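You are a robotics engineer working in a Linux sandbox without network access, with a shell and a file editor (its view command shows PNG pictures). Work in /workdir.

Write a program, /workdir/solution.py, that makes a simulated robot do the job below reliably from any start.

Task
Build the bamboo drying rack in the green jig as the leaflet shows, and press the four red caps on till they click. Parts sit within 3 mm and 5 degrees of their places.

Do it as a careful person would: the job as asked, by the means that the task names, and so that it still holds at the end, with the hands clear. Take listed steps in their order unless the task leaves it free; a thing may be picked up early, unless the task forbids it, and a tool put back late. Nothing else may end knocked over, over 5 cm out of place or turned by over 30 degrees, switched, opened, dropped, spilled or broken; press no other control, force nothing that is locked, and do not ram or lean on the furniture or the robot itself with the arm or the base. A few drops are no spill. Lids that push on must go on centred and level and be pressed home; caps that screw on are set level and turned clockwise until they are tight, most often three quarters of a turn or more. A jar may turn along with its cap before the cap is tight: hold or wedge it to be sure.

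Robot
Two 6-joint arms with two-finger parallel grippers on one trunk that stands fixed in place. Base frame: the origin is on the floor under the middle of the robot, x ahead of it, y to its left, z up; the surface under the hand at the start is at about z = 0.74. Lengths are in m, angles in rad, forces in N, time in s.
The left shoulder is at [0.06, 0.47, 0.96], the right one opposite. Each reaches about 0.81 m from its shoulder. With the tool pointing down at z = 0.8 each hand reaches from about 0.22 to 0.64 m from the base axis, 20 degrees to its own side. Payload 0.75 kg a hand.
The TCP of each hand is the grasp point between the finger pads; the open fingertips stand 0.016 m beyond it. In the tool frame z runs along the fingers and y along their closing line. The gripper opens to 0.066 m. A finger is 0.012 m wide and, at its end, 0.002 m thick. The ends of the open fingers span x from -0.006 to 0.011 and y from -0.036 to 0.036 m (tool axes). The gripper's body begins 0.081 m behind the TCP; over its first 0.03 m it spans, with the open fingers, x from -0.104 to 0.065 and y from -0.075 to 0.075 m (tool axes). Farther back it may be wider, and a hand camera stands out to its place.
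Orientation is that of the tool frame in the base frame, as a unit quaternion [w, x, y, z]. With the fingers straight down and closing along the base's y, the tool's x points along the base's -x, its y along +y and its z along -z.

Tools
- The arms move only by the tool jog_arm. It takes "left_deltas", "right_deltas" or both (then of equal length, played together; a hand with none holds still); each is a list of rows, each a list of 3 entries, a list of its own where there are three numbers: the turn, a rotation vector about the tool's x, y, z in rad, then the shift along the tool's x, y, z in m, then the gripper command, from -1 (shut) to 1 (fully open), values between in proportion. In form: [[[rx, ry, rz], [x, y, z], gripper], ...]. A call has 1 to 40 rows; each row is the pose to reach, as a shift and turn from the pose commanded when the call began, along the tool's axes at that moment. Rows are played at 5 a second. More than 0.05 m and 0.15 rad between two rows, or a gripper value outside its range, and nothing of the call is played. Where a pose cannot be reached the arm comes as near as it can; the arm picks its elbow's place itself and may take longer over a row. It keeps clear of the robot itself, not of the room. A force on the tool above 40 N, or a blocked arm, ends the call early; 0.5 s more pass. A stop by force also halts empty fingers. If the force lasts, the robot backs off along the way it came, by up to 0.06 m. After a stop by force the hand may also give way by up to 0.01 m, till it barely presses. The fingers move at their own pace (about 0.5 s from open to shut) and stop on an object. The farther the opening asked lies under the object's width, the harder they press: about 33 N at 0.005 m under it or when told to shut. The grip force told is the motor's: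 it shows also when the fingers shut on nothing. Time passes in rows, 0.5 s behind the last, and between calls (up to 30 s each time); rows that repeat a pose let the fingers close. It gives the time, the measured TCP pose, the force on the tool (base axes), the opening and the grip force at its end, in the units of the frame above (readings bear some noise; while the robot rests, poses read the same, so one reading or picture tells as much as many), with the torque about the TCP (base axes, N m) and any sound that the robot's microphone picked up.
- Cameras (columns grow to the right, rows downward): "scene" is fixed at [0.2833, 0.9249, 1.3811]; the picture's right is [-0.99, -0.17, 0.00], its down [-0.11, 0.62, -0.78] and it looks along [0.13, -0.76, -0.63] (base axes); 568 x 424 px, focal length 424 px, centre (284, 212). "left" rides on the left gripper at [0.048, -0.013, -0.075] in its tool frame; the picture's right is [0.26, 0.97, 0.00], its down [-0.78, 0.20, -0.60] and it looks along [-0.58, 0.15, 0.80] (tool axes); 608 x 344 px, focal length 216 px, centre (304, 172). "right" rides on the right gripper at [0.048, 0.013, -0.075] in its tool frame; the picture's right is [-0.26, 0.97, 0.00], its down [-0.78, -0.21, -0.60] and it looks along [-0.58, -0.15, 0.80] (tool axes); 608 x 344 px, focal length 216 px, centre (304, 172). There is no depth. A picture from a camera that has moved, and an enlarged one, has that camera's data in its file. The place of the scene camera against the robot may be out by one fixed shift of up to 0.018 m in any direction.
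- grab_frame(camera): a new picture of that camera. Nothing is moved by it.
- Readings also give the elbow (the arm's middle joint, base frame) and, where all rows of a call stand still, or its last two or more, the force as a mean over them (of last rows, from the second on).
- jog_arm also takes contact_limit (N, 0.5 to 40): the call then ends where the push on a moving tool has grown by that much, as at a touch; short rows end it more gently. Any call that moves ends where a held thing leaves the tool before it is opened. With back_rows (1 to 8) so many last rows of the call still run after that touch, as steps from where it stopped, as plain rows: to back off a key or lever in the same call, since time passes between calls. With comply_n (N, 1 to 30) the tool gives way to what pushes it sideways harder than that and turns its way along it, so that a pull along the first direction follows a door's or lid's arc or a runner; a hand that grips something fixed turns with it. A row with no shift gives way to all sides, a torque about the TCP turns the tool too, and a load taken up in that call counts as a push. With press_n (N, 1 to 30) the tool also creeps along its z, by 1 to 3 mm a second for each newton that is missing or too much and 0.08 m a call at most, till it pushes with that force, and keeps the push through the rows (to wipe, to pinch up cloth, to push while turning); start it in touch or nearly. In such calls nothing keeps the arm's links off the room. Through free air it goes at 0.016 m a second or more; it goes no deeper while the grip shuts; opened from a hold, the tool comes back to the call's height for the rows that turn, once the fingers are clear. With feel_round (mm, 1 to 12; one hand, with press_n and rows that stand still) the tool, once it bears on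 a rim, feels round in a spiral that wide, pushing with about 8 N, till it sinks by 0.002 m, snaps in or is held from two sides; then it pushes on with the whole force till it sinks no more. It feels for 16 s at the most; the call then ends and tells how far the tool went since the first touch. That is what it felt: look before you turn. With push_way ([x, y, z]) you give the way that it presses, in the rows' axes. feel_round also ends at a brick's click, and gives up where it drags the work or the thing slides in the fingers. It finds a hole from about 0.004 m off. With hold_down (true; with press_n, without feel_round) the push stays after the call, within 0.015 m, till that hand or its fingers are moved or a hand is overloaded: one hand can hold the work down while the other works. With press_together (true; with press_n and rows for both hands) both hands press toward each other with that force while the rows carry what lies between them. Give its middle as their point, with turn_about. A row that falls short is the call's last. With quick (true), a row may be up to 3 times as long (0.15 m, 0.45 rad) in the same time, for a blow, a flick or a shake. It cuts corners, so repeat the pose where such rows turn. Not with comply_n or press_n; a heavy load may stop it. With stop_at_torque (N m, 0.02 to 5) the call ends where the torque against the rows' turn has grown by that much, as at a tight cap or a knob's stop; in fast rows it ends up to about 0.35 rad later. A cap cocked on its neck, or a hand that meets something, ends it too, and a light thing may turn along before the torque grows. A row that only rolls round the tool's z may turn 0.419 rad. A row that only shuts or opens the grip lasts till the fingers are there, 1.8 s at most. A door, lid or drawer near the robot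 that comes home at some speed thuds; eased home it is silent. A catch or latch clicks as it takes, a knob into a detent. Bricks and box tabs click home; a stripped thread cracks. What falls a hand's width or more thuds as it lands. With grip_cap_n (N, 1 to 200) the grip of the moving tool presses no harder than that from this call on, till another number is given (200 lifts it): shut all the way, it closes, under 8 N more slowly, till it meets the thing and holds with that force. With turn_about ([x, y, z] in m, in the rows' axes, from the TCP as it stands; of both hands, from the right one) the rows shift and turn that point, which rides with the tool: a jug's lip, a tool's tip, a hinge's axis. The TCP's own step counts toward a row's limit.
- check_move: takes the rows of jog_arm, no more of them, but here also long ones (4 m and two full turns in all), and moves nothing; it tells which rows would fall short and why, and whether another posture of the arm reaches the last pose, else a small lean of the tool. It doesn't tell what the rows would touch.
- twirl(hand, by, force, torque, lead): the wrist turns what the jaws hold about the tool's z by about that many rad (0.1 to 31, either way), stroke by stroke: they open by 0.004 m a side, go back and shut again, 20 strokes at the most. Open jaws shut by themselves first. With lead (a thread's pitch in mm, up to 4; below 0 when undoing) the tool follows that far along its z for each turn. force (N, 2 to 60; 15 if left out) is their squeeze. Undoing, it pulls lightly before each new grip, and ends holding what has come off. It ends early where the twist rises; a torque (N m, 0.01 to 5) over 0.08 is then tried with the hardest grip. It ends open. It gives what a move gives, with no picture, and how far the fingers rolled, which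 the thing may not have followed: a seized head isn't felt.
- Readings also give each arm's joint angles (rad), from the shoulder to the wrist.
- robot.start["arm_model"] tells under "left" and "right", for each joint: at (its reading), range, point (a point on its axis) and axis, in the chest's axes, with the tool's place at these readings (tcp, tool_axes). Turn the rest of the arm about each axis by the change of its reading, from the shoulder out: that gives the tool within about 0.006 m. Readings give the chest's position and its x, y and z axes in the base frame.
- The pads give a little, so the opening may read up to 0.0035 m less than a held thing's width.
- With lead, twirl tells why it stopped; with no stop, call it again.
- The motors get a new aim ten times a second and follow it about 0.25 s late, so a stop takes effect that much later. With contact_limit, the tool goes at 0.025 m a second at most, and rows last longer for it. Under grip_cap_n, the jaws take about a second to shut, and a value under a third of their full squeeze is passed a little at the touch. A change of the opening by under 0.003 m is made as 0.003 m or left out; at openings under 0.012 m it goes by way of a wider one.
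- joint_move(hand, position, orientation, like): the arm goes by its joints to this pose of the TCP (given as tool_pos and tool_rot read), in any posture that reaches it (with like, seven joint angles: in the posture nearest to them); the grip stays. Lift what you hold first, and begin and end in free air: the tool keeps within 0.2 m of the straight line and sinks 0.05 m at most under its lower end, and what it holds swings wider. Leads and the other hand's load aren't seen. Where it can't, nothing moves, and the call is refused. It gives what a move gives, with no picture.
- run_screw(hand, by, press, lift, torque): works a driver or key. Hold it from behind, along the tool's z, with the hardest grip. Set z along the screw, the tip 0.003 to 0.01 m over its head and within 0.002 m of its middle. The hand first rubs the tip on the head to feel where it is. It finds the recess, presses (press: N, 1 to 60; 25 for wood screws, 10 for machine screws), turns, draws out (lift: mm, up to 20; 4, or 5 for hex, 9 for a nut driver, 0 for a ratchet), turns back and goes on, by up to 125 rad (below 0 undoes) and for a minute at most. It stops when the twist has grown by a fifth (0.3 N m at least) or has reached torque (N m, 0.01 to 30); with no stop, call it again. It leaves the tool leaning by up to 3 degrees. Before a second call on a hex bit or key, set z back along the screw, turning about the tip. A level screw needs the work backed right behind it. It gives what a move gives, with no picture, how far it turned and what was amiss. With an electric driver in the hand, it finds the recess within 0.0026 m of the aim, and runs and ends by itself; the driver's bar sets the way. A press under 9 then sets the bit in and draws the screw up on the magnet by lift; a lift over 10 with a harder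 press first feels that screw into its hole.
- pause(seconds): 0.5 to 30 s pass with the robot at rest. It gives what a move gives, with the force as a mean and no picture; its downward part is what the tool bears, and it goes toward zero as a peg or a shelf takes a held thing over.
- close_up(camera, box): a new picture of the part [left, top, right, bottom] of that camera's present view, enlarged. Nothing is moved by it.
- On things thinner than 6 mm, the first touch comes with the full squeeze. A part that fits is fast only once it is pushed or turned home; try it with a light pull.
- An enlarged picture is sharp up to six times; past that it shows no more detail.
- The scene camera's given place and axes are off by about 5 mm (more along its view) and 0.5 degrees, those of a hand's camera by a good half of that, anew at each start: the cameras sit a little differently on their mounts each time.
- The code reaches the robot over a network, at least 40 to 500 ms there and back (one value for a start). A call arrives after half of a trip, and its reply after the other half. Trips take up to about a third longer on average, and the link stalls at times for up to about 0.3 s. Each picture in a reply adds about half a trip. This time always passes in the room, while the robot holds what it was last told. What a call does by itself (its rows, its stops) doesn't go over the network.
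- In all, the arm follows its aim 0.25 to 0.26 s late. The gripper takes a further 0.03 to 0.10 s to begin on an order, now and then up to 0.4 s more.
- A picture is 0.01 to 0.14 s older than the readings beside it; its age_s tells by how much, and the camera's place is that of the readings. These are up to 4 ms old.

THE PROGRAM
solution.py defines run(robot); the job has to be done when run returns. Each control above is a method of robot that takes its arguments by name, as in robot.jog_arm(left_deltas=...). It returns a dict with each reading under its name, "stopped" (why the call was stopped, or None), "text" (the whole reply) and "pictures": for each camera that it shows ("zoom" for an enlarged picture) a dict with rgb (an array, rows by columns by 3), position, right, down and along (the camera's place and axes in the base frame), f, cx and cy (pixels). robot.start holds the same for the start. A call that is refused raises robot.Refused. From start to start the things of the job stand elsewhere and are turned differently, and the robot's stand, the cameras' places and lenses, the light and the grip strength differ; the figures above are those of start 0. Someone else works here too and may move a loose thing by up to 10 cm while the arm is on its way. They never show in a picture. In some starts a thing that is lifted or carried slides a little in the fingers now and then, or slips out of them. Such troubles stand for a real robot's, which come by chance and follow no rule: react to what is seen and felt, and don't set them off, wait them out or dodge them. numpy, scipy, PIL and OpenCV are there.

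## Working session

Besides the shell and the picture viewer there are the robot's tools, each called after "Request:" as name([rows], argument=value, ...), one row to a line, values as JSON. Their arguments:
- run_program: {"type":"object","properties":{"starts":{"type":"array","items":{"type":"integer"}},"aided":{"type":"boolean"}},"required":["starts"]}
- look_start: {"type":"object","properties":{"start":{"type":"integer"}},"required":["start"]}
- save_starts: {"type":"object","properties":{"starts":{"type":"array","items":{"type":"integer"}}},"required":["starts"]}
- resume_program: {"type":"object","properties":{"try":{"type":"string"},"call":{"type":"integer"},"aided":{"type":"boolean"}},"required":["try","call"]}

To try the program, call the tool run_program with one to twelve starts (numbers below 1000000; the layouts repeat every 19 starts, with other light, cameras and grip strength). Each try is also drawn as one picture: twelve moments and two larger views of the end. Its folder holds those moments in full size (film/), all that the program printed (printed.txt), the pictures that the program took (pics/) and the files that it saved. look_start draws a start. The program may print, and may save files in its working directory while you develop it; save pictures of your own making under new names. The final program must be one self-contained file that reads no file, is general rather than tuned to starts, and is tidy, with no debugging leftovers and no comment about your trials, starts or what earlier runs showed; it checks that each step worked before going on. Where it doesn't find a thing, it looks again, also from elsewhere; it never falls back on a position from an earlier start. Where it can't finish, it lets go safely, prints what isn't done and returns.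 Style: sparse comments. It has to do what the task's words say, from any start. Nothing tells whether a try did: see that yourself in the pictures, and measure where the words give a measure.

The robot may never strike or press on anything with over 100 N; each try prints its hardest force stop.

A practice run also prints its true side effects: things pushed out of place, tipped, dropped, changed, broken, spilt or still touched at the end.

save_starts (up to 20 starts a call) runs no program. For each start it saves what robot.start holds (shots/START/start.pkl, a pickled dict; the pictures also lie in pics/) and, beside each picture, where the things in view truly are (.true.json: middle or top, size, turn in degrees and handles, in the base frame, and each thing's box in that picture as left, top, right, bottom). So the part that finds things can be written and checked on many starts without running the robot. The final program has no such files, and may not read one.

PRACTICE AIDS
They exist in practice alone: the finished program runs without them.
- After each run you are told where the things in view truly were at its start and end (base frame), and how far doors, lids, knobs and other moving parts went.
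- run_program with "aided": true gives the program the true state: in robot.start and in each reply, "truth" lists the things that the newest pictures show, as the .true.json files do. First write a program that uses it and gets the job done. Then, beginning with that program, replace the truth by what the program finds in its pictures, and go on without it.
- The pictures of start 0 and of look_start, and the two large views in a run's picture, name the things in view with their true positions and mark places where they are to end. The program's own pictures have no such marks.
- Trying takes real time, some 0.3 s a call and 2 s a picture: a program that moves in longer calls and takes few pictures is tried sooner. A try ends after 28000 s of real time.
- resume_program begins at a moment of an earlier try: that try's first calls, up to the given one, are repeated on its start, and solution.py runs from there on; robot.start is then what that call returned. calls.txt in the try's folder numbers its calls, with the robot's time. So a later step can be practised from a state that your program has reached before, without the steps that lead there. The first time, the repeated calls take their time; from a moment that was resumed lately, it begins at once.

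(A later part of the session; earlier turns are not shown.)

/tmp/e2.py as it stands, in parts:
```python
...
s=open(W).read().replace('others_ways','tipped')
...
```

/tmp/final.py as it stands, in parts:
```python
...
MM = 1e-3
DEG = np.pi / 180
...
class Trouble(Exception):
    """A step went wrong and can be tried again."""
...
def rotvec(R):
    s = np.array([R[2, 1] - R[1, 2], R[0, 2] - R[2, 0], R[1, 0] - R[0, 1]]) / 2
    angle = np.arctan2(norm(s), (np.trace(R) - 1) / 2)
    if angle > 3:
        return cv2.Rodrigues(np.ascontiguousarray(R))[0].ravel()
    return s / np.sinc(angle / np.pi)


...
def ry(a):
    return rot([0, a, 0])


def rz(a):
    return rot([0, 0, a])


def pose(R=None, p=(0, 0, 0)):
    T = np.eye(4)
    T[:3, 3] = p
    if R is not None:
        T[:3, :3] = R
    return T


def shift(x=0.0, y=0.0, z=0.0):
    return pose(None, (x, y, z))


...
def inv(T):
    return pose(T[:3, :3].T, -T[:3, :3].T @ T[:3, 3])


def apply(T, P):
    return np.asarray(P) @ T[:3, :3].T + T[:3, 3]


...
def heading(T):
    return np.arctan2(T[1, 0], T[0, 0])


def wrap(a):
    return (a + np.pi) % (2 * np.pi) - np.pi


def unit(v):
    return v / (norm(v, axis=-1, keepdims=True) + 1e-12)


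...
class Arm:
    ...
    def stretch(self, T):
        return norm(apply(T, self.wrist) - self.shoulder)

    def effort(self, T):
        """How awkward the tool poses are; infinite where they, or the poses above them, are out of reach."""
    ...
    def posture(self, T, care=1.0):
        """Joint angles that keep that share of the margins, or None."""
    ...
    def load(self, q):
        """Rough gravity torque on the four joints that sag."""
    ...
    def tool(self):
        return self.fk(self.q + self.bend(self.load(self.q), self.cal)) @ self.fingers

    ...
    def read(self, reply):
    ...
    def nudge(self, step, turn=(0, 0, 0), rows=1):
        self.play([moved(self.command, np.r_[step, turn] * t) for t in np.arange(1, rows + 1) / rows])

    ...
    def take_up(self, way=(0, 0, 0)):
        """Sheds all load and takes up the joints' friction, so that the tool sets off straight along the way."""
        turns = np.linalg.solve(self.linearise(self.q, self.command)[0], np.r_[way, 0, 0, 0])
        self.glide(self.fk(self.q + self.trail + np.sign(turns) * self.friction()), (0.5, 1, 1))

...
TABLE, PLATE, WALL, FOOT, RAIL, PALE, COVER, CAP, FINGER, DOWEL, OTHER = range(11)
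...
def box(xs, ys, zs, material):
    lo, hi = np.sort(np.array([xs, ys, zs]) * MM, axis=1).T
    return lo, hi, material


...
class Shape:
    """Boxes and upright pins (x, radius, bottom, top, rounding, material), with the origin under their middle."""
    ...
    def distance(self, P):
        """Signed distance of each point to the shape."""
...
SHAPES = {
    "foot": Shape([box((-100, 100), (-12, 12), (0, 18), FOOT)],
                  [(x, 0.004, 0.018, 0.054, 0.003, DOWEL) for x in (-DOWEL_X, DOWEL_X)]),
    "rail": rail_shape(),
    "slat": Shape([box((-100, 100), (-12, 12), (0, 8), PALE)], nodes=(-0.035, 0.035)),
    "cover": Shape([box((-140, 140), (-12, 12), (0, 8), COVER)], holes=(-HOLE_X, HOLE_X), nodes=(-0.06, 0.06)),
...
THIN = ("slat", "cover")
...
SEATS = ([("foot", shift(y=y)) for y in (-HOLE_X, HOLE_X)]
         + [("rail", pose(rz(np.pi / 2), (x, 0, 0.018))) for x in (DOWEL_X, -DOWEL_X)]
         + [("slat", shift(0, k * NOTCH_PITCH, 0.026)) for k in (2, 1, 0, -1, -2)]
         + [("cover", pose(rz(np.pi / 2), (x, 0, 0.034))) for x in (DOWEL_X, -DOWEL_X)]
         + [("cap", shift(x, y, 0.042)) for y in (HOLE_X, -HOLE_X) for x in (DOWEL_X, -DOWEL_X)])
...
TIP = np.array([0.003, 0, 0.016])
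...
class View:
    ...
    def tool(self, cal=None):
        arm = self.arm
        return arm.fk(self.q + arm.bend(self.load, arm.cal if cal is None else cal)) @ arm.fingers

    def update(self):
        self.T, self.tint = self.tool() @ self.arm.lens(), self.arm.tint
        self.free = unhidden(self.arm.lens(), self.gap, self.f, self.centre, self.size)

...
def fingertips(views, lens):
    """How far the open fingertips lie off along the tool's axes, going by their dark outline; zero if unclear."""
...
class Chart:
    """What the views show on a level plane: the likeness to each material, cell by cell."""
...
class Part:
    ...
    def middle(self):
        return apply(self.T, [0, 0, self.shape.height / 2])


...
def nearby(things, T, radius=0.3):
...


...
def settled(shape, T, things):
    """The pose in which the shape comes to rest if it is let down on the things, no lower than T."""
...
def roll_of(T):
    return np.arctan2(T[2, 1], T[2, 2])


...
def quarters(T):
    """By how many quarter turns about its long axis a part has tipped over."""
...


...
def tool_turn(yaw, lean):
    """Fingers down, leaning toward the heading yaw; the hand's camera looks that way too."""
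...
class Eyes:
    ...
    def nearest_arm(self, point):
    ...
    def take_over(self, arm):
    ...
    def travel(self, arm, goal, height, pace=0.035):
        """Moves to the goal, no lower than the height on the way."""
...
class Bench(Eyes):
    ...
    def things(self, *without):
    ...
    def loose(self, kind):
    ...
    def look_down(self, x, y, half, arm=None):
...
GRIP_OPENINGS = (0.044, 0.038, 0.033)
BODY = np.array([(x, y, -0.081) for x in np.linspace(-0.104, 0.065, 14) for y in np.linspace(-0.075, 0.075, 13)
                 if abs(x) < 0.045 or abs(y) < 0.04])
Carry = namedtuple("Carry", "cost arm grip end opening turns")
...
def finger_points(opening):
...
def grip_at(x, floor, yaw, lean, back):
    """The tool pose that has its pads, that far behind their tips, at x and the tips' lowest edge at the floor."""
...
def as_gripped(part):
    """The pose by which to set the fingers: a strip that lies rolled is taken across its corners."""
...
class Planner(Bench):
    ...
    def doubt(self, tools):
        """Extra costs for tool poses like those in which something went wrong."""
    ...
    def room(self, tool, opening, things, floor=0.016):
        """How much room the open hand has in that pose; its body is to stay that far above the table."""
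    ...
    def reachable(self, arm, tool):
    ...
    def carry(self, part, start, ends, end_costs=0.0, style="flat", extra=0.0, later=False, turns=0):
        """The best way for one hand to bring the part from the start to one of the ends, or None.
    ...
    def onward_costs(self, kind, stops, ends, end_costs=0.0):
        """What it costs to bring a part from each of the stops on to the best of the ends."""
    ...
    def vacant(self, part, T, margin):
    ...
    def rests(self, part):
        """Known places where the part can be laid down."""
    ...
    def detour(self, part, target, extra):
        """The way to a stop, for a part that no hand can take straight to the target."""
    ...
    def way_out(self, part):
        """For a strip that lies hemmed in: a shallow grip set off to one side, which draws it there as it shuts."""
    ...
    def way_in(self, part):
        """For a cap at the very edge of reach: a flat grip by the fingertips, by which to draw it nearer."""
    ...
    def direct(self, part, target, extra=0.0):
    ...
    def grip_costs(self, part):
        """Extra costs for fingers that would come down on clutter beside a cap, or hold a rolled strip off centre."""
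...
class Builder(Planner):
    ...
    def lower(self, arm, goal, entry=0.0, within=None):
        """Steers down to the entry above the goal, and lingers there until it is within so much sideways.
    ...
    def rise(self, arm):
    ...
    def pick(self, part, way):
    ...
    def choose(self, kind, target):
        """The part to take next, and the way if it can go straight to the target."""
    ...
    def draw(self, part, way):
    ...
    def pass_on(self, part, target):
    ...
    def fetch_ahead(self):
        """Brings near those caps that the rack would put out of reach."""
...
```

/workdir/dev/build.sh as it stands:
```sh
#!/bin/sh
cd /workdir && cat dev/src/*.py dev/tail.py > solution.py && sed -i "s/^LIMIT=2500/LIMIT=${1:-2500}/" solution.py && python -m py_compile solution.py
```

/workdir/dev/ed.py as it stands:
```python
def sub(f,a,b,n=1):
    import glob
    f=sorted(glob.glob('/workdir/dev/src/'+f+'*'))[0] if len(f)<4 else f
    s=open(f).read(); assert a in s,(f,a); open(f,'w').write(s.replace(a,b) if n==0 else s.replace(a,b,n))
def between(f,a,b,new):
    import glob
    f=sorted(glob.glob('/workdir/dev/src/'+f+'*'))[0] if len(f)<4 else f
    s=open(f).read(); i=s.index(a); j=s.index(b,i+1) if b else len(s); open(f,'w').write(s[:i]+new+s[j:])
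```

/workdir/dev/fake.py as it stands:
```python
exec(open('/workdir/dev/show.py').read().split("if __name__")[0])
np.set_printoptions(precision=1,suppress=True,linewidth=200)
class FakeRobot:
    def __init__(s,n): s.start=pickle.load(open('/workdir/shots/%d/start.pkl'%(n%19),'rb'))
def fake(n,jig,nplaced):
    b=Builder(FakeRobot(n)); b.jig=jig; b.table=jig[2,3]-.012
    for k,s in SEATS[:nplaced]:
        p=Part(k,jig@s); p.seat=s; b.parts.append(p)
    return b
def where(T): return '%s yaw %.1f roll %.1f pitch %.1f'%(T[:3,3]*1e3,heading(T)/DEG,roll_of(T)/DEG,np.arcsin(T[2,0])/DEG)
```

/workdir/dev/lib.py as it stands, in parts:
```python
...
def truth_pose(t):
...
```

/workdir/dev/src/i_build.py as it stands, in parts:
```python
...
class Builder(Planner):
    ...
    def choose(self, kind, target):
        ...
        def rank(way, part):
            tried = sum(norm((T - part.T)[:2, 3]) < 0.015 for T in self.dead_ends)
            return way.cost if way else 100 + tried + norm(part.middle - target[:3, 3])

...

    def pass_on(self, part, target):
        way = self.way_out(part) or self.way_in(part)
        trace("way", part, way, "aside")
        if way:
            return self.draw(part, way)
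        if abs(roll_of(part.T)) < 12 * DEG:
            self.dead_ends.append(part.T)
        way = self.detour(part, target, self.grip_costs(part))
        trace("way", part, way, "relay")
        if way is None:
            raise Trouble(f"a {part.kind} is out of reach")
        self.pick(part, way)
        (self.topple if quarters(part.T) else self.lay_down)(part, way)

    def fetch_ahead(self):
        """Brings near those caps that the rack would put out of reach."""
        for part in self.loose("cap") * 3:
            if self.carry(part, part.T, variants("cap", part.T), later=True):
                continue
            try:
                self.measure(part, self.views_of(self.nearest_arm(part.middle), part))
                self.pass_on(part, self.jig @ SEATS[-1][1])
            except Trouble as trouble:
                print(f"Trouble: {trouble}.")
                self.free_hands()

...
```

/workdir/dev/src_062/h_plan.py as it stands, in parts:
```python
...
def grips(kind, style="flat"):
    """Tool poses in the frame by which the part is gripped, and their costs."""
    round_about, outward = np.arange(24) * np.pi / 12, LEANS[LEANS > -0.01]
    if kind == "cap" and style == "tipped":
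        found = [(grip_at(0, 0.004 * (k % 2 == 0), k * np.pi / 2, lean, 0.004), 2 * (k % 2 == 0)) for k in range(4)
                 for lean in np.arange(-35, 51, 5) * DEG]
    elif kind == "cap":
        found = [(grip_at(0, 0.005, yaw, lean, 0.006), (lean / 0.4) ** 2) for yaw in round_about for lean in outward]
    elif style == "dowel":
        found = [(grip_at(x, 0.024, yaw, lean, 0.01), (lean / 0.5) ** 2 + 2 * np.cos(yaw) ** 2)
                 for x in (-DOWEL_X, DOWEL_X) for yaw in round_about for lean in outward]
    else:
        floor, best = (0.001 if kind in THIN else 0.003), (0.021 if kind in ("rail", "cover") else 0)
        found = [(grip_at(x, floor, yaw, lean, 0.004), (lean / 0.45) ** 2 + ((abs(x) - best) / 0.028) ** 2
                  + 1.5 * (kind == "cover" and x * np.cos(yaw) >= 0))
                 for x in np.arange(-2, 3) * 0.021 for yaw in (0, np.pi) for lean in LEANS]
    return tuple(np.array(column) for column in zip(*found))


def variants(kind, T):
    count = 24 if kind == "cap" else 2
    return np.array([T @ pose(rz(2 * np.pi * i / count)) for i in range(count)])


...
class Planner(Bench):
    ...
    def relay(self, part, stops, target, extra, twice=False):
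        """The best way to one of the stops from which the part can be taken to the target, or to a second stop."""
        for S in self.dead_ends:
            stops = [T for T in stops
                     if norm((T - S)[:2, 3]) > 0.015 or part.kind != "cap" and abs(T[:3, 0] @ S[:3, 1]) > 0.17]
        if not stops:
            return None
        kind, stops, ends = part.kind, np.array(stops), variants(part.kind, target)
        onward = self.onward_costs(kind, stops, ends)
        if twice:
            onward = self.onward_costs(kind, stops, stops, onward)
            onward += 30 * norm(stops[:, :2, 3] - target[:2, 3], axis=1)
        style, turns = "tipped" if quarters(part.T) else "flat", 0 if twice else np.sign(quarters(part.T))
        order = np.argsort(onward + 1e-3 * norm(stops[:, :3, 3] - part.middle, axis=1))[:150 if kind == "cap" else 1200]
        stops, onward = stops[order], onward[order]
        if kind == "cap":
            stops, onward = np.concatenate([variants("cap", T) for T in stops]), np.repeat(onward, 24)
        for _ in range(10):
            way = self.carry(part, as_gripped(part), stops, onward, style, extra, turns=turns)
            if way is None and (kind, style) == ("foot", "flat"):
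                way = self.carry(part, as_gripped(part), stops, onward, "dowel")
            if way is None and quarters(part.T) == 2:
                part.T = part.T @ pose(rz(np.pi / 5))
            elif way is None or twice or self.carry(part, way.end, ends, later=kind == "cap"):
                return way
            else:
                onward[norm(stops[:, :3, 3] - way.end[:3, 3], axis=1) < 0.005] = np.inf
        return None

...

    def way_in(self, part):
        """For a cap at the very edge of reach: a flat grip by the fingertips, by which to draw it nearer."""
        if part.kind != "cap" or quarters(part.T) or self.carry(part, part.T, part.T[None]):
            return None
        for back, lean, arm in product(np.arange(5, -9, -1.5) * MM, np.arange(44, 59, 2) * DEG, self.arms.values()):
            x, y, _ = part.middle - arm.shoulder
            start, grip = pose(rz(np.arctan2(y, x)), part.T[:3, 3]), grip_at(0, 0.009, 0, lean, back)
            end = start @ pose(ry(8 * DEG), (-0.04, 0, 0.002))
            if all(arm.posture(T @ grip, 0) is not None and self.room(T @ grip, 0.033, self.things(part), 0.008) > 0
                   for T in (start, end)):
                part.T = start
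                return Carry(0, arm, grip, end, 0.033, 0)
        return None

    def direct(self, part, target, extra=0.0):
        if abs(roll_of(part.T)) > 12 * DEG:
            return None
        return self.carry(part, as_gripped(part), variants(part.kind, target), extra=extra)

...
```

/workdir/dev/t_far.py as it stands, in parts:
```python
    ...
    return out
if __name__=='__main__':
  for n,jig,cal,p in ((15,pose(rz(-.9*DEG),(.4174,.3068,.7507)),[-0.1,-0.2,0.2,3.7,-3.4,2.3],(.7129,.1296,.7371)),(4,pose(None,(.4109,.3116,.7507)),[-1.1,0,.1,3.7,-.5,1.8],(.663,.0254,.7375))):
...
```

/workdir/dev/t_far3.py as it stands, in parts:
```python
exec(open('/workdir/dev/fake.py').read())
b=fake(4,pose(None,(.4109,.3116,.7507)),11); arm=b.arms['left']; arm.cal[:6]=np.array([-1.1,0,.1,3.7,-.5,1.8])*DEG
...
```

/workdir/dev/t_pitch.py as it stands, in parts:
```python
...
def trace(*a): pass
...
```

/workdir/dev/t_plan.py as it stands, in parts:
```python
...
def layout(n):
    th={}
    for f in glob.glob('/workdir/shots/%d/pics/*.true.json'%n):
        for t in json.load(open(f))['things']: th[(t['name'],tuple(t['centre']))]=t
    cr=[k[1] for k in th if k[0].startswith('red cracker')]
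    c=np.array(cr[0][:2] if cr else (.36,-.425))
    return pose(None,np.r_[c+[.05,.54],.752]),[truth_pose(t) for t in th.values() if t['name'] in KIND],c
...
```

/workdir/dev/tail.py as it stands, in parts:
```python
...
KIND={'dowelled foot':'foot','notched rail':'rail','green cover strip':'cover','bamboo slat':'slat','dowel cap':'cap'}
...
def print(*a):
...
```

View /workdir/pics/a.png

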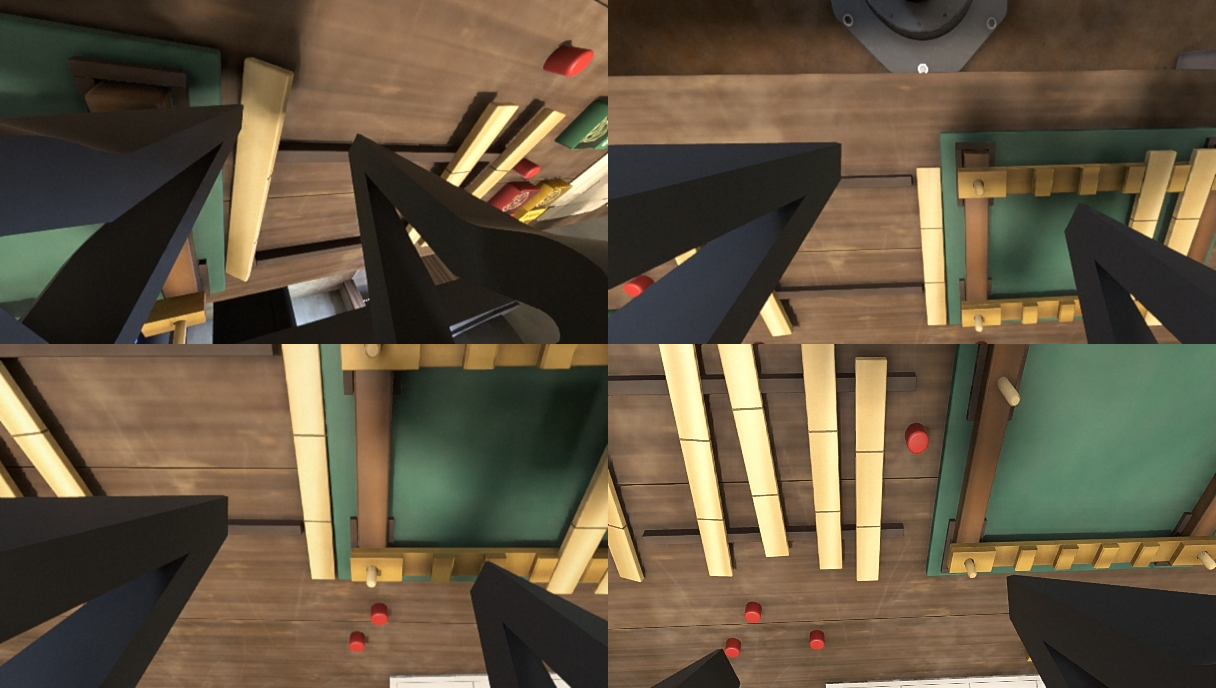

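```bash
cd /workdir; cat > dev/t_mc.py <<'E'
"""Offline: moves or drops parts at random and counts planner dead ends. args: seed K layouts..."""
exec(open('/workdir/dev/fake.py').read())
import json,time,copy
RealChart=Chart
def layout(n):
    th={}
    for f in glob.glob('/workdir/shots/%d/pics/*.true.json'%n):
        for t in json.load(open(f))['things']: th[(t['name'],tuple(t['centre']))]=t
    cr=[k[1] for k in th if k[0].startswith('red cracker')]
    c=np.array(cr[0][:2] if cr else (.36,-.425))
    return pose(None,np.r_[c+[.05,.54],.752]),[truth_pose(t) for t in th.values() if t['name'] in KIND],c
BEAR=Shape([box((-4,4),(-139,139),(0,12),WALL)]); BEAR2=Shape([box((-4,4),(-55,55),(0,12),WALL)]); PACK=Shape([box((-100,250),(-100,30),(0,20),OTHER)])
def setup(n):
    jig,parts,cr=layout(n); b=fake(n,jig,0)
    b.parts=[Part(k,T) for k,T in parts]
    b.bearers={k:[p.T for p in b.loose(k) if p.T[2,3]>b.table+.01] for k in THIN}
    jx,jy=jig[:2,3]
    b.fixed=[(BEAR,shift(jx-.005+s*.065,jy-.323,b.table)) for s in(-1,1)]+[(BEAR2,shift(jx+.025+s*.09,jy+.35,b.table)) for s in(-1,1)]+[(PACK,shift(*cr,b.table))]
    class C:
        def __init__(s,corner,size,z,cell): s.c=RealChart(corner,size,z,cell); s.corner,s.cell,s.points=s.c.corner,cell,s.c.points
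        def add(s,v): pass
        def evidence(s,*m):
            P=s.c.points.reshape(-1,3).copy(); P[:,2]=b.table+.004; e=np.ones(len(P),np.float32)
            for sh,T in b.fixed: e[sh.distance(apply(inv(T),P))<.002]=-1
            e[P[:,0]<jx-.18]=-1
            for p in b.parts:
                if p.kind!='foot': L=np.abs(apply(inv(p.T),P)); e[(L[:,:2]<p.shape.bounds[1,:2]+.002).all(1)]=-1
            if PLATE not in m: e[(np.abs(P[:,:2]-[jx,jy])<[.115,.155]).all(1)]=-1
            return e.reshape(s.c.points.shape[:2])
    globals()['Chart']=C; b.look_down=lambda *a,**k:None
    b.hops=[]
    def stub(tag):
        def f(part,way,*a):
            if tag=='sh': part.T=rest(b,part,way.end)
            elif tag=='dr': part.T=pose(rz(heading(way.end)),np.r_[way.end[:2,3],part.T[2,3]])
            else: part.T=way.end
            b.hops.append(tag+way.arm.hand[0])
        return f
    b.pick=lambda *a:None; b.lay_down=stub(''); b.topple=stub('to'); b.draw=stub('dr'); b.shove=stub('sh'); b.grip_costs=lambda p:0.0
    return b
def rest(b,part,T):
    T=pose(rz(heading(T)),np.r_[T[:2,3],b.table])
    return settled(part.shape,T,b.things(part)+b.fixed)
def chain(b,part,target,n=6):
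    b.hops=[]; b.dead_ends=[]; b.failed=[]
    for hop in range(n):
        if b.direct(part,target): return True
        try: b.pass_on(part,target)
        except Trouble: return False
    b.hops.append('LOOP'); return False
def sample(b,part,target,rng,how):
    for _ in range(200):
        if how=='move':
            a=rng.uniform(0,6.3); p=part.T[:2,3]+rng.uniform(.03,.1)*np.array([np.cos(a),np.sin(a)]); yaw=heading(part.T)+rng.uniform(-.2,.2)
        else:
            t=rng.uniform(0,1)**1.5; p=part.T[:2,3]*(1-t)+t*target[:2,3]+rng.normal(0,.015,2); yaw=heading(part.T)+t*wrap(2*(heading(target)-heading(part.T)))/2+rng.normal(0,.1)
        T=rest(b,part,pose(rz(yaw),np.r_[p,b.table]))
        if p[0]<b.jig[0,3]-.14 or p[0]>b.jig[0,3]+.36: continue
        if how=='move' and (not b.vacant(part,shift(z=b.table-T[2,3])@T,.002) or PACK.distance(apply(inv(b.fixed[-1][1]),apply(T,part.shape.core))).min()<.02): continue
        if abs(T[2,0])<.3: return T
if __name__=='__main__':
  rng=np.random.default_rng(int(sys.argv[1])); K=int(sys.argv[2]); stat=Counter(); bad=[]; used=Counter()
  for n in map(int,sys.argv[3:]):
    b=setup(n); t0=time.time()
    for i,(kind,seat) in enumerate(SEATS):
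        if not b.loose(kind): continue
        target=b.target(kind,seat); b.dead_ends=[]; b.failed=[]
        way,part=b.choose(kind,target); T0=part.T
        for how in ('move','drop')*K:
            part.T=T0; T=sample(b,part,target,rng,how)
            if T is None: continue
            part.T=T; t1=time.time(); ok=chain(b,part,target); stat[kind,how,'n']+=1; stat[kind,how,'bad']+=not ok
            used.update(h[:2] for h in b.hops if len(h)>1)
            if not ok:
                r=min(norm(T[:2,3]-a.shoulder[:2]) for a in b.arms.values())
                print(n,i,kind,how,where(T),'r %.3f'%r,b.hops,'%.0fs'%(time.time()-t1),flush=True); bad.append((n,i,[(p.kind,p.T if p is not part else T,None if p.seat is None else [j for j,s in enumerate(SEATS) if s[1] is p.seat][0]) for p in b.parts],b.parts.index(part),how))
        part.T=target; part.seat=seat
  print({k+'/'+h:'%d/%d'%(stat[k,h,'bad'],stat[k,h,'n']) for k in SHAPES for h in('move','drop')},dict(used))
  pickle.dump(bad,open('/workdir/dev/mc_bad_%s.pkl'%sys.argv[1],'wb'))
E
export OMP_NUM_THREADS=1 OPENBLAS_NUM_THREADS=1; time (python dev/t_mc.py 1 2 0 1 2 3 4 5 6 7 8 9 > /tmp/mc1.txt 2>&1 & python dev/t_mc.py 2 2 10 11 12 13 14 15 16 17 18 > /tmp/mc2.txt 2>&1; wait); cat /tmp/mc1.txt /tmp/mc2.txt | sed 's/roll -\?0.0 //' | cut -c1-260
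```

```text
1 12 cap drop [523.6   2.1 758. ] yaw -18.1 pitch 0.0 r 0.659 [] 36s
2 7 slat drop [430.   65.8 752. ] yaw 0.2 pitch 0.0 r 0.548 [] 58s
5 7 slat drop [406.8 -34.7 758. ] yaw 0.9 pitch 0.0 r 0.557 [] 53s
5 11 cap move [595.6  41.1 740. ] yaw 107.4 pitch 0.0 r 0.686 [] 20s
6 4 slat move [447.2 -48.8 749.8] yaw -1.6 pitch -5.1 r 0.572 [] 8s
6 12 cap move [689.4 -15.  740. ] yaw 133.4 pitch 0.0 r 0.777 [] 10s
7 11 cap move [729.8 -77.1 740. ] yaw 169.0 pitch 0.0 r 0.777 [] 10s
7 11 cap drop [579.8  24.5 740. ] yaw 172.6 pitch 0.0 r 0.685 [] 23s
{'foot/move': '0/40', 'foot/drop': '0/40', 'rail/move': '0/40', 'rail/drop': '0/40', 'slat/move': '1/100', 'slat/drop': '2/100', 'cover/move': '0/40', 'cover/drop': '0/40', 'cap/move': '3/78', 'cap/drop': '2/78'} {'dr': 9}
10 3 rail move [687.6 353.1 740. ] yaw 77.8 pitch 0.0 r 0.639 [] 0s
10 6 slat drop [390.3   7.4 752. ] yaw 0.9 pitch 0.0 r 0.569 [] 50s
12 13 cap drop [507.8  -7.9 770. ] yaw 6.7 pitch 0.0 r 0.643 [] 43s
13 11 cap move [640.1  16.3 740. ] yaw 76.7 pitch 0.0 r 0.737 [] 11s
14 5 slat drop [407.6 -48.4 740. ] yaw 0.2 pitch 0.0 r 0.546 [] 61s
14 11 cap move [633.6   7.7 740. ] yaw -132.2 pitch 0.0 r 0.737 [] 12s
14 11 cap drop [542.6   2.9 740. ] yaw -122.4 pitch 0.0 r 0.672 [] 30s
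14 11 cap drop [457.2 232.7 770. ] yaw -172.4 pitch 0.0 r 0.463 [] 61s
17 5 slat move [434.2 -35.2 752. ] yaw -4.7 pitch 0.0 r 0.573 [] 10s
18 11 cap move [676.6  33.7 740. ] yaw 72.4 pitch 0.0 r 0.755 [] 9s
{'foot/move': '0/36', 'foot/drop': '0/36', 'rail/move': '1/36', 'rail/drop': '0/36', 'slat/move': '1/90', 'slat/drop': '2/90', 'cover/move': '0/36', 'cover/drop': '0/36', 'cap/move': '3/70', 'cap/drop': '3/70'} {'dr': 10}
real	8m41.768s
user	14m38.140s
sys	0m23.751s
```

```bash
cd /workdir; cp -r dev/src dev/src_065; python - <<'E'
exec(open('dev/ed.py').read())
between('h_','    def bare_spots(self, part, around):','        margin = np.array([0.012, 0.022])','''    def bareness(self, around):
        """Takes a fresh look near a point; gives a function that tells what share of some points lie on bare table."""
        chart = Chart(around - 0.25, (0.5, 0.5), self.table, 0.004)
        for dx in (-0.07, 0.07):
            chart.add(self.look_down(around[0] + dx, around[1], 0.14))
        bare = cv2.blur(chart.evidence(TABLE, FOOT), (2, 2)) > 0

        def share(P):
            i, j = np.clip((P[:, :2] - chart.corner) / chart.cell + 0.5, 0, len(bare) - 1).astype(int).T
            return bare[i, j].mean()
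        return share

    def bare_spots(self, part, around):
        """Places on the bare table near a point."""
        bare = self.bareness(around)
''')
E
grep -n "def between" -A12 dev/ed.py; sed -n '/def bareness/,/def relay/p' dev/src/h_plan.py
```

```text
5:def between(f,a,b,new):
6-    import glob
7-    f=sorted(glob.glob('/workdir/dev/src/'+f+'*'))[0] if len(f)<4 else f
8-    s=open(f).read(); i=s.index(a); j=s.index(b,i+1) if b else len(s); open(f,'w').write(s[:i]+new+s[j:])
    def bareness(self, around):
        """Takes a fresh look near a point; gives a function that tells what share of some points lie on bare table."""
        chart = Chart(around - 0.25, (0.5, 0.5), self.table, 0.004)
        for dx in (-0.07, 0.07):
            chart.add(self.look_down(around[0] + dx, around[1], 0.14))
        bare = cv2.blur(chart.evidence(TABLE, FOOT), (2, 2)) > 0

        def share(P):
            i, j = np.clip((P[:, :2] - chart.corner) / chart.cell + 0.5, 0, len(bare) - 1).astype(int).T
            return bare[i, j].mean()
        return share

    def bare_spots(self, part, around):
        """Places on the bare table near a point."""
        bare = self.bareness(around)
        margin = np.array([0.012, 0.022]) if part.kind != "cap" else 0.028 if quarters(part.T) else 0.012
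        outline, stops = self.footprint(part, margin), []
        turns = [0] if part.kind == "cap" else np.arange(12) * np.pi / 6
        step = 0.01 if part.kind == "cap" else 0.025
        near, far = max(around[0] - 0.15, self.jig[0, 3] - 0.05), min(around[0] + 0.15, self.jig[0, 3] + 0.2)
        for x in np.arange(near, far, step):
            for y in np.arange(-0.15, 0.15, step) + around[1]:
                for turn in turns:
                    T = pose(rz(turn), (x, y, self.table))
                    cells = (apply(T, outline)[:, :2] - chart.corner) / chart.cell + 0.5
                    i, j = np.clip(cells, 0, len(bare) - 1).astype(int).T
                    if bare[i, j].mean() > 0.97 and self.vacant(part, T, margin):
                        stops.append(T)
        return stops

    def relay(self, part, stops, target, extra, twice=False):
```

```bash
cd /workdir; python - <<'E'
exec(open('dev/ed.py').read())
sub('h_','''                    cells = (apply(T, outline)[:, :2] - chart.corner) / chart.cell + 0.5
                    i, j = np.clip(cells, 0, len(bare) - 1).astype(int).T
                    if bare[i, j].mean() > 0.97 and''','''                    if bare(apply(T, outline)) > 0.97 and''')
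sub('h_','''def variants(kind, T):''','''def pushers(at, way, height):
    """Poses of the shut fingers just behind a face of that height, which begins at the point, and their costs."""
    found = []
    for yaw, lean, spin in product(np.arange(24) * np.pi / 12, np.arange(0, 51, 10) * DEG, (0, -np.pi / 2, np.pi / 2)):
        R = tool_turn(yaw, lean) @ rz(spin)
        P = (finger_points(0) - TIP) @ R.T
        floor = P[:, 2].min()
        tip = at - way * ((P[P[:, 2] < floor + height] @ way).max() + 0.005) + [0, 0, 0.003 - floor]
        found.append((pose(R, tip - R @ TIP), (lean / 0.6) ** 2 + abs(np.sin(2 * (yaw - np.arctan2(way[1], way[0]))))))
    return (np.array(column) for column in zip(*found))


def variants(kind, T):''')
sub('h_','''    def direct(self, part, target, extra=0.0):''','''    def clearing(self, part, way):
        """How far the part has to slide that way till a hand can grip it; None where something is in the way."""
        style, first = "tipped" if quarters(part.T) else "flat", None
        for distance in np.arange(1, 14) * 0.01:
            T = shift(*distance * way) @ as_gripped(part)
            if T[0, 3] < self.jig[0, 3] - 0.11 or not self.vacant(part, T, -0.004):
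                break
            first = (first or distance) if self.carry(part, T, T[None], style=style) else None
            if first and distance > first + 0.015:
                return distance
        return None

    def way_clear(self, part):
        """For a part that no hand can take where it lies: a push with the shut fingertips."""
        T, bare, ways = as_gripped(part), self.bareness(part.middle[:2]), []
        count, footprint = 12 if part.kind == "cap" else 4, apply(T, self.footprint(part, 0))
        for along in (rz(2 * np.pi * k / count)[0] for k in range(count)):
            way = rz(heading(T)) @ along
            distance = self.clearing(part, way)
            if distance is None:
                continue
            at = apply(T, -along * part.shape.bounds[1]) + [0, 0, 0.004 * (part.kind == "cap")]
            steps = [shift(*d * way) for d in np.arange(0.01, distance + 0.005, 0.01)]
            swept = np.vstack([apply(step, footprint[(footprint - at) @ way > ((footprint - at) @ way).max() - 0.01])
                               for step in steps] + [[at - 0.01 * way]])
            starts, costs = pushers(at, way, part.shape.height)
            for arm in self.arms.values():
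                total = costs + arm.effort(starts) + arm.effort(steps[-1] @ starts) + self.doubt(starts)
                for cost, start in sorted(zip(total, starts), key=lambda pair: pair[0]):
                    if (np.isfinite(cost) and self.room(start, 0, self.things()) > 0.001
                            and all(self.room(step @ start, 0, self.things(part)) > 0 for step in steps)
                            and self.reachable(arm, start) and self.reachable(arm, steps[-1] @ start)):
                        cost += 20 * distance + 100 * (1 - bare(swept))
                        ways.append(Carry(cost, arm, inv(part.T) @ start, steps[-1] @ part.T, 0, 0))
                        break
        return min(ways, key=lambda way: way.cost, default=None)

    def tries(self, part):
        """How often the part has been passed on, or tried to be, from where it lies."""
        return sum(norm((T - part.T)[:2, 3]) < 0.015 for T in self.dead_ends)

    def direct(self, part, target, extra=0.0):''')
sub('i_','''            tried = sum(norm((T - part.T)[:2, 3]) < 0.015 for T in self.dead_ends)
            return way.cost if way else 100 + tried + norm''','''            return way.cost if way else 100 + self.tries(part) + norm''')
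between('i_','    def pass_on(self, part, target):','    def fetch_ahead(self):','''    def shove(self, part, way):
        """Sets the shut fingertips down behind the part and steers them along the table."""
        arm, start, goal = way.arm, part.T @ way.grip, way.end @ way.grip
        self.take_over(arm)
        self.failed.append(start)
        arm.opening = 0
        self.travel(arm, shift(z=0.04) @ start, self.clear_height)
        if self.lower(arm, start) > 0.004:
            raise Trouble(f"the fingers did not get behind a {part.kind}")
        forward = unit((goal - start)[:3, 3])
        arm.take_up(forward)
        for _ in range(int(norm(goal - start) / 0.006) + 6):
            miss, turn = (goal - arm.tool)[:3, 3], rotvec(goal[:3, :3] @ arm.tool[:3, :3].T)
            trace("lower", arm, miss, turn, 3)
            if miss @ forward < 2 * MM or arm.force @ forward < -14:
                break
            arm.nudge(0.006 * forward + 0.5 * (miss - miss @ forward * forward), 0.5 * turn)
        part.T = shift(*(arm.tool - goal)[:2, 3]) @ way.end
        arm.take_up()
        self.rise(arm)

    def pass_on(self, part, target):
        way = self.tries(part) % 2 == 0 and (self.way_out(part) or self.way_in(part))
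        trace("way", part, way, "aside")
        if way or abs(roll_of(part.T)) < 12 * DEG:
            self.dead_ends.append(part.T)
        if way:
            return self.draw(part, way)
        way = self.detour(part, target, self.grip_costs(part))
        trace("way", part, way, "relay")
        if way:
            self.pick(part, way)
            return (self.topple if quarters(part.T) else self.lay_down)(part, way)
        way = self.way_clear(part)
        trace("way", part, way, "shove")
        if way is None:
            raise Trouble(f"a {part.kind} is out of reach")
        self.shove(part, way)

''')
E
sh dev/build.sh; cat > dev/t_bad.py <<'E'
"""Replays the saved dead ends. args: files..."""
exec(open('/workdir/dev/t_mc.py').read().split("if __name__")[0])
def load(n,i,parts,k):
    b=setup(n); b.parts=[]
    for kind,T,s in parts:
        p=Part(kind,T); p.seat=None if s is None else SEATS[s][1]; b.parts.append(p)
    return b,b.parts[k],b.target(*SEATS[i])
if __name__=='__main__':
  for f in sys.argv[1:]:
    for n,i,parts,k,how in pickle.load(open(f,'rb')):
        b,part,target=load(n,i,parts,k); T=part.T; t=time.time()
        w=b.way_clear(part)
        s='%d %d %s %s %s'%(n,i,part.kind,how,T[:3,3]*1e3)
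        if w:
            G=T@w.grip; s+=' %s cost %.1f d %s lean %.0f [%.0fs]'%(w.arm.hand,w.cost,(w.end-T)[:2,3]*1e3,np.arccos(-G[2,2])/DEG,time.time()-t)
            b.shove(part,w); s+=' then %s %s'%(chain(b,part,target),b.hops)
        print(s,'' if w else 'NONE [%.0fs]'%(time.time()-t),flush=True)
E
export OMP_NUM_THREADS=1 OPENBLAS_NUM_THREADS=1; time (python dev/t_bad.py dev/mc_bad_1.pkl > /tmp/b1.txt 2>&1 & python dev/t_bad.py dev/mc_bad_2.pkl > /tmp/b2.txt 2>&1; wait); cat /tmp/b1.txt /tmp/b2.txt
```

```text
1 12 cap drop [523.6   2.1 758. ] right cost 37.6 d [15.5 47.5] lean 40 [68s] then False [] 
2 7 slat drop [430.   65.8 752. ] NONE [7s]
5 7 slat drop [406.8 -34.7 758. ] right cost 18.1 d [110.    1.8] lean 10 [93s] then True ['r'] 
5 11 cap move [595.6  41.1 740. ] NONE [55s]
6 4 slat move [447.2 -48.8 749.8] right cost 16.7 d [30.  -0.8] lean 0 [68s] then True ['r'] 
6 12 cap move [689.4 -15.  740. ] NONE [1s]
7 11 cap move [729.8 -77.1 740. ] NONE [1s]
7 11 cap drop [579.8  24.5 740. ] NONE [49s]
10 3 rail move [687.6 353.1 740. ] left cost 6.3 d [-68.4  14.8] lean 30 [0s] then True [] 
10 6 slat drop [390.3   7.4 752. ] right cost 19.2 d [130.    2.1] lean 20 [99s] then True [] 
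12 13 cap drop [507.8  -7.9 770. ] NONE [34s]
13 11 cap move [640.1  16.3 740. ] NONE [12s]
14 5 slat drop [407.6 -48.4 740. ] NONE [8s]
14 11 cap move [633.6   7.7 740. ] NONE [21s]
14 11 cap drop [542.6   2.9 740. ] NONE [63s]
14 11 cap drop [457.2 232.7 770. ] NONE [35s]
17 5 slat move [434.2 -35.2 752. ] right cost 8.6 d [49.8 -4.1] lean 10 [38s] then False [] 
18 11 cap move [676.6  33.7 740. ] NONE [18s]
real	7m16.405s
user	12m37.442s
sys	0m2.087s
```

```bash
cd /workdir; python - <<'E'
exec(open('dev/ed.py').read())
between('h_','    def room(self, tool, opening, things, floor=0.016):','    def reachable(','''    def room(self, tool, opening, things, floor=0.016):
        """How much room the open hand has in that pose; its body is to stay that far above the table."""
        P = apply(tool, np.vstack([BODY, finger_points(opening)]))
        margin, gap = 0.012 * (np.arange(len(P)) < len(BODY)), P[:len(BODY), 2].min() - self.table - floor
        for shape, T in nearby(things, tool, 0.33):
            local = apply(inv(T), P)
            near = ((local > shape.bounds[0] - 0.02) & (local < shape.bounds[1] + 0.02)).all(1)
            if near.any():
                gap = min(gap, (shape.distance(local[near]) - margin[near]).min())
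        return gap

    def opening_for(self, tool, things):
        rooms = [(self.room(tool, opening, things), opening) for opening in GRIP_OPENINGS]
        return next((opening for margin in (0.004, 0.002, 0) for room, opening in rooms if room > margin), None)

''')
E
sh dev/build.sh; sed -i 's/        if abs(T\[2,0\])<.3: return T/        if abs(T[2,0])<.3 and b.vacant(part,shift(z=.001)@T,-.002) and (part.kind!="cap" or T[2,3]<b.table+.001 or T[2,3]>b.table+.04): return T/' dev/t_mc.py
cat > /tmp/t.py <<'E'
exec(open('/workdir/dev/t_bad.py').read().split("if __name__=='__main__':\n  for f")[0])
for f in ('dev/mc_bad_1.pkl','dev/mc_bad_2.pkl'):
  for n,i,parts,k,how in pickle.load(open(f,'rb')):
    b,part,target=load(n,i,parts,k); T=part.T
    if part.kind!='cap' or T[2,3]>.745: continue
    things=b.things(part); out=[]
    for floor,back in ((.005,.006),(.009,.004),(.012,.002)):
      best=(-1,None)
      for arm in b.arms.values():
        az=np.arctan2(*(T[:2,3]-arm.shoulder[:2])[::-1])
        for dy in np.arange(-90,91,7.5)*DEG:
          for lean in np.arange(10,60,2.5)*DEG:
           for spin in (0,):
            tool=pose(None,T[:3,3])@grip_at(0,floor,az+dy,lean,back)
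            if arm.stretch(tool)>arm.span-.004: continue
            r=b.room(tool,.033,things,.008)
            if r>best[0] and arm.posture(tool,0) is not None: best=(r,arm.hand,dy/DEG,lean/DEG)
      out.append('%.1f %s'%(best[0]*1e3,'%s %.0f %.0f'%best[1:] if best[1] else ''))
    print(n,i,T[:2,3]*1e3,b.jig[:2,3],out,flush=True)
E
python /tmp/t.py
```

```text
5 11 [595.6  41.1] [0.4 0.1] ['3.3 left -22 30', '7.5 left -30 32', '9.6 left -22 30']
6 12 [689.4 -15. ] [0.4 0.2] ['-1000.0 ', '-1000.0 ', '-1000.0 ']
7 11 [729.8 -77.1] [0.4 0.1] ['-1000.0 ', '-1000.0 ', '-1000.0 ']
7 11 [579.8  24.5] [0.4 0.1] ['-1.3 left -15 28', '2.7 left -15 28', '11.4 left 0 25']
13 11 [640.1  16.3] [0.4 0.2] ['1.5 left -7 52', '7.6 left 0 48', '13.6 left -7 48']
14 11 [633.6   7.7] [0.4 0.1] ['-0.3 left 0 50', '1.8 left 7 50', '1.9 left 0 48']
14 11 [542.6   2.9] [0.4 0.1] ['-2.1 left 30 28', '-1.3 right 38 58', '-0.3 right 45 40']
18 11 [676.6  33.7] [0.5 0.2] ['-1000.0 ', '-1000.0 ', '-1000.0 ']
```

```bash
cd /workdir; python - <<'E'
exec(open('dev/ed.py').read())
sub('h_','''    elif kind == "cap":
        found = [(grip_at(0, 0.005, yaw, lean, 0.006), (lean / 0.4) ** 2) for yaw in round_about for lean in outward]
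''','''    elif kind == "cap":
        floor, back = (0.01, 0.004) if style == "high" else (0.005, 0.006)
        found = [(grip_at(0, floor, yaw, lean, back), (lean / 0.4) ** 2) for yaw in round_about for lean in outward]
''')
sub('h_','''def variants(kind, T):''','''def styles(part):
    """The ways to grip the part, the best first."""
    if quarters(part.T):
        return ["tipped"]
    return ["flat"] + {"foot": ["dowel"], "cap": ["high"]}.get(part.kind, [])


def variants(kind, T):''')
sub('h_','''        style, turns = "tipped" if quarters(part.T) else "flat", 0 if twice else np.sign(quarters(part.T))
''','''        turns = 0 if twice else np.sign(quarters(part.T))
''')
sub('h_','''            way = self.carry(part, as_gripped(part), stops, onward, style, extra, turns=turns)
            if way is None and (kind, style) == ("foot", "flat"):
                way = self.carry(part, as_gripped(part), stops, onward, "dowel")
''','''            ways = (self.carry(part, as_gripped(part), stops, onward, style, extra, turns=turns) for style in styles(part))
            way = next(filter(None, ways), None)
''')
between('h_','    def way_in(self, part):','    def tries(self, part):','''    def grippable(self, part, T):
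        return any(self.carry(part, T, T[None], style=style) for style in styles(part))

    def way_in(self, part):
        """For a cap at the very edge of reach: a flat grip by the fingertips, by which to draw it nearer."""
        if part.kind != "cap" or quarters(part.T) or self.carry(part, part.T, part.T[None]):
            return None
        arm = self.nearest_arm(part.middle)
        x, y, _ = part.middle - arm.shoulder
        start = pose(rz(np.arctan2(y, x)), part.T[:3, 3])
        end = start @ pose(ry(8 * DEG), (-0.04, 0, 0.002))
        if not self.grippable(part, start @ shift(-0.04)):
            return None
        for back, lean in product(np.arange(5, -9, -1.5) * MM, np.arange(44, 59, 2) * DEG):
            grip = grip_at(0, 0.009, 0, lean, back)
            if all(arm.posture(T @ grip, 0) is not None and self.room(T @ grip, 0.033, self.things(part), 0.008) > 0
                   for T in (start, end)):
                part.T = start
                return Carry(0, arm, grip, end, 0.033, 0)
        return None

    def clearing(self, part, way):
        """The steps by which the part has to slide that way till a hand can grip it; None if something is in the way."""
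        steps, spare = [], 0
        while spare < 3:
            steps.append(shift(*0.01 * (len(steps) + 1) * way))
            T = steps[-1] @ as_gripped(part)
            if len(steps) > 16 or T[0, 3] < self.jig[0, 3] - 0.11 or not self.vacant(part, T, -0.004):
                return None
            spare = spare + 1 if self.grippable(part, T) else 0
        return steps

    def way_clear(self, part):
        """For a strip that no hand can take where it lies: a push with the shut fingertips, at an end or a side."""
        if part.kind == "cap":
            return None
        T, bare, ways = as_gripped(part), self.bareness(part.middle[:2]), []
        footprint = self.footprint(part, 0)
        for along in np.array([(1, 0, 0), (-1, 0, 0), (0, 1, 0), (0, -1, 0)]):
            way, at = rz(heading(T)) @ along, apply(T, -along * part.shape.bounds[1])
            steps = self.clearing(part, way)
            if steps is None:
                continue
            front = apply(T, footprint[footprint @ along > (footprint @ along).max() - 0.01])
            clutter = 1 - bare(np.vstack([apply(step, front) for step in steps]))
            starts, costs = pushers(at, way, part.shape.height)
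            for arm in self.arms.values():
                total = costs + arm.effort(starts) + arm.effort(steps[-1] @ starts) + self.doubt(starts)
                for cost, start in sorted(zip(total, starts), key=lambda pair: pair[0]):
                    if (np.isfinite(cost) and self.room(start, 0, self.things()) > 0.001
                            and all(self.room(step @ start, 0, self.things(part)) > 0 for step in steps)
                            and self.reachable(arm, start) and self.reachable(arm, steps[-1] @ start)):
                        cost += 0.2 * len(steps) + 100 * clutter
                        ways.append(Carry(cost, arm, inv(part.T) @ start, steps[-1] @ part.T, 0, 0))
                        break
        return min(ways, key=lambda way: way.cost, default=None)

''')
E
grep -n "extra" dev/src/h_plan.py | head -20; sh dev/build.sh
python - <<'E'
s=open('/workdir/dev/t_bad.py').read()
i=s.index("        w=b.way_clear(part)")
s=s[:i]+'''        if part.kind=='cap' and T[2,3]>.745: continue
        print('%d %d %s %s %s'%(n,i,part.kind,how,T[:3,3]*1e3),chain(b,part,target),b.hops,b.info,'[%.0fs]'%(time.time()-t),flush=True)
'''
open('/workdir/dev/t_bad.py','w').write(s)
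s=open('/workdir/dev/t_mc.py').read()
s=s.replace("            if tag=='sh':","            G=part.T@way.grip; b.info.append('c%.0f d%s l%.0f z%.0f'%(way.cost,((way.end-part.T)[:2,3]*1e3).round(),np.arccos(-G[2,2])/DEG,1e3*(G[2,3]-b.table)))\n            if tag=='sh':").replace("    b.hops=[]; b.dead","    b.hops=[]; b.info=[]; b.dead")
open('/workdir/dev/t_mc.py','w').write(s)
E
export OMP_NUM_THREADS=1 OPENBLAS_NUM_THREADS=1; time (python dev/t_bad.py dev/mc_bad_1.pkl > /tmp/b1.txt 2>&1 & python dev/t_bad.py dev/mc_bad_2.pkl > /tmp/b2.txt 2>&1; wait); cat /tmp/b1.txt /tmp/b2.txt
```

```text
131:    def carry(self, part, start, ends, end_costs=0.0, style="flat", extra=0.0, later=False, turns=0):
143:        table = np.array([costs + extra + arm.effort(start @ G) + arm.effort(ends[:, None] @ H) for arm in arms])
217:    def relay(self, part, stops, target, extra, twice=False):
235:            ways = (self.carry(part, as_gripped(part), stops, onward, style, extra, turns=turns) for style in styles(part))
245:    def detour(self, part, target, extra):
248:        way = self.relay(part, stops, target, extra)
253:                way = self.relay(part, stops, target, extra)
255:            way = way or self.relay(part, stops, target, extra, twice)
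340:    def direct(self, part, target, extra=0.0):
343:        return self.carry(part, as_gripped(part), variants(part.kind, target), extra=extra)
2 7 slat drop [430.   65.8 752. ] False [] [] [11s]
5 7 slat drop [406.8 -34.7 758. ] True ['shr', 'r'] ['c18 d[110.   2.] l10 z38', 'c5 d[-107.   85.] l35 z37'] [26s]
5 11 cap move [595.6  41.1 740. ] True ['l'] ['c6 d[-216. -134.] l30 z28'] [4s]
6 4 slat move [447.2 -48.8 749.8] True ['shr', 'r'] ['c17 d[30. -1.] l0 z38', 'c6 d[-117.  152.] l45 z26'] [18s]
6 12 cap move [689.4 -15.  740. ] False [] [] [12s]
7 11 cap move [729.8 -77.1 740. ] False [] [] [12s]
7 11 cap drop [579.8  24.5 740. ] False [] [] [18s]
10 3 rail move [687.6 353.1 740. ] True ['shl'] ['c6 d[-68.  15.] l30 z21'] [1s]
10 6 slat drop [390.3   7.4 752. ] True ['shr'] ['c19 d[130.   2.] l20 z33'] [27s]
13 11 cap move [640.1  16.3 740. ] True ['l'] ['c7 d[-260.  -44.] l50 z26'] [11s]
14 5 slat drop [407.6 -48.4 740. ] False [] [] [13s]
14 11 cap move [633.6   7.7 740. ] False [] [] [14s]
14 11 cap drop [542.6   2.9 740. ] False [] [] [23s]
17 5 slat move [434.2 -35.2 752. ] False ['shr'] ['c9 d[50. -4.] l10 z31'] [29s]
18 11 cap move [676.6  33.7 740. ] False [] [] [12s]
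real	2m10.893s
user	3m35.929s
sys	0m9.976s
```

```bash
cd /workdir; python - <<'E'
exec(open('dev/ed.py').read())
sub('h_','''        margin, gap = 0.012 * (np.arange(len(P)) < len(BODY)), P[:len(BODY), 2].min() - self.table - floor
''','''        margin = (0.004 + 0.008 * self.care) * (np.arange(len(P)) < len(BODY))
        gap = P[:len(BODY), 2].min() - self.table - floor
''')
sub('h_','''            ways = (self.carry(part, as_gripped(part), stops, onward, style, extra, turns=turns) for style in styles(part))
''','''            ways = (self.carry(part, start, stops, onward, style, extra, turns=turns) for style in styles(part))
''')
sub('h_','''        for _ in range(10):
            ways =''','''        for _ in range(10):
            start = as_gripped(part)
            ways =''')
E
sh dev/build.sh; cat > /tmp/t.py <<'E'
exec(open('/workdir/dev/t_bad.py').read().split("if __name__=='__main__':\n  for f")[0])
for f in ('dev/mc_bad_1.pkl','dev/mc_bad_2.pkl'):
  for n,i,parts,k,how in pickle.load(open(f,'rb')):
    b,part,target=load(n,i,parts,k); T=part.T
    if (n,i) in((7,11),(14,11)) and T[2,3]<.745: print(n,i,T[:2,3]*1e3,chain(b,part,target),b.hops,b.info)
    if (n,i)==(17,5):
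        print(chain(b,part,target),b.hops,b.info,where(part.T)); 
        for p in b.parts:
            if p.kind in('slat','cap') and not p.placed: print(p.kind,where(p.T))
        w=b.carry(part,part.T,part.T[None]); print(w and (w.cost,w.arm.hand,w.grip[:3,3],w.opening))
        st=b.rests(part); print([(T[:3,3]*1e3).round().tolist() for T in st[::2]])
        print(b.onward_costs('slat',np.array(st),variants('slat',target)))
E
python /tmp/t.py
```

```text
7 11 [729.8 -77.1] False [] []
7 11 [579.8  24.5] True ['l'] ['c4 d[-20. 140.] l30 z23']
14 11 [633.6   7.7] False [] []
14 11 [542.6   2.9] False [] []
False ['shr'] ['c9 d[50. -4.] l10 z31'] [484.  -39.4 751. ] yaw -4.7 roll 0.0 pitch -5.7
slat [484.  -39.4 751. ] yaw -4.7 roll 0.0 pitch -5.7
slat [463.  -3. 752.] yaw 2.0 roll 0.0 pitch 0.0
slat [397. -61. 752.] yaw -4.0 roll 0.0 pitch 0.0
slat [ 385. -120.  752.] yaw -1.0 roll 0.0 pitch 0.0
cap [ 535. -161.  740.] yaw 58.0 roll 0.0 pitch 0.0
cap [ 596. -185.  740.] yaw 82.0 roll 0.0 pitch 0.0
cap [596. -32. 740.] yaw -26.0 roll 0.0 pitch 0.0
(np.float64(5.735911884666159), 'right', array([0., 0., 0.]), 0.033)
[[410.0, 252.0, 786.0], [410.0, 294.0, 786.0], [410.0, 336.0, 786.0], [410.0, 378.0, 786.0], [405.0, 116.0, 752.0], [414.0, 53.0, 752.0]]
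[0.  0.  0.  0.  0.  0.  0.  0.  0.  0.  0.1 0.1]
```

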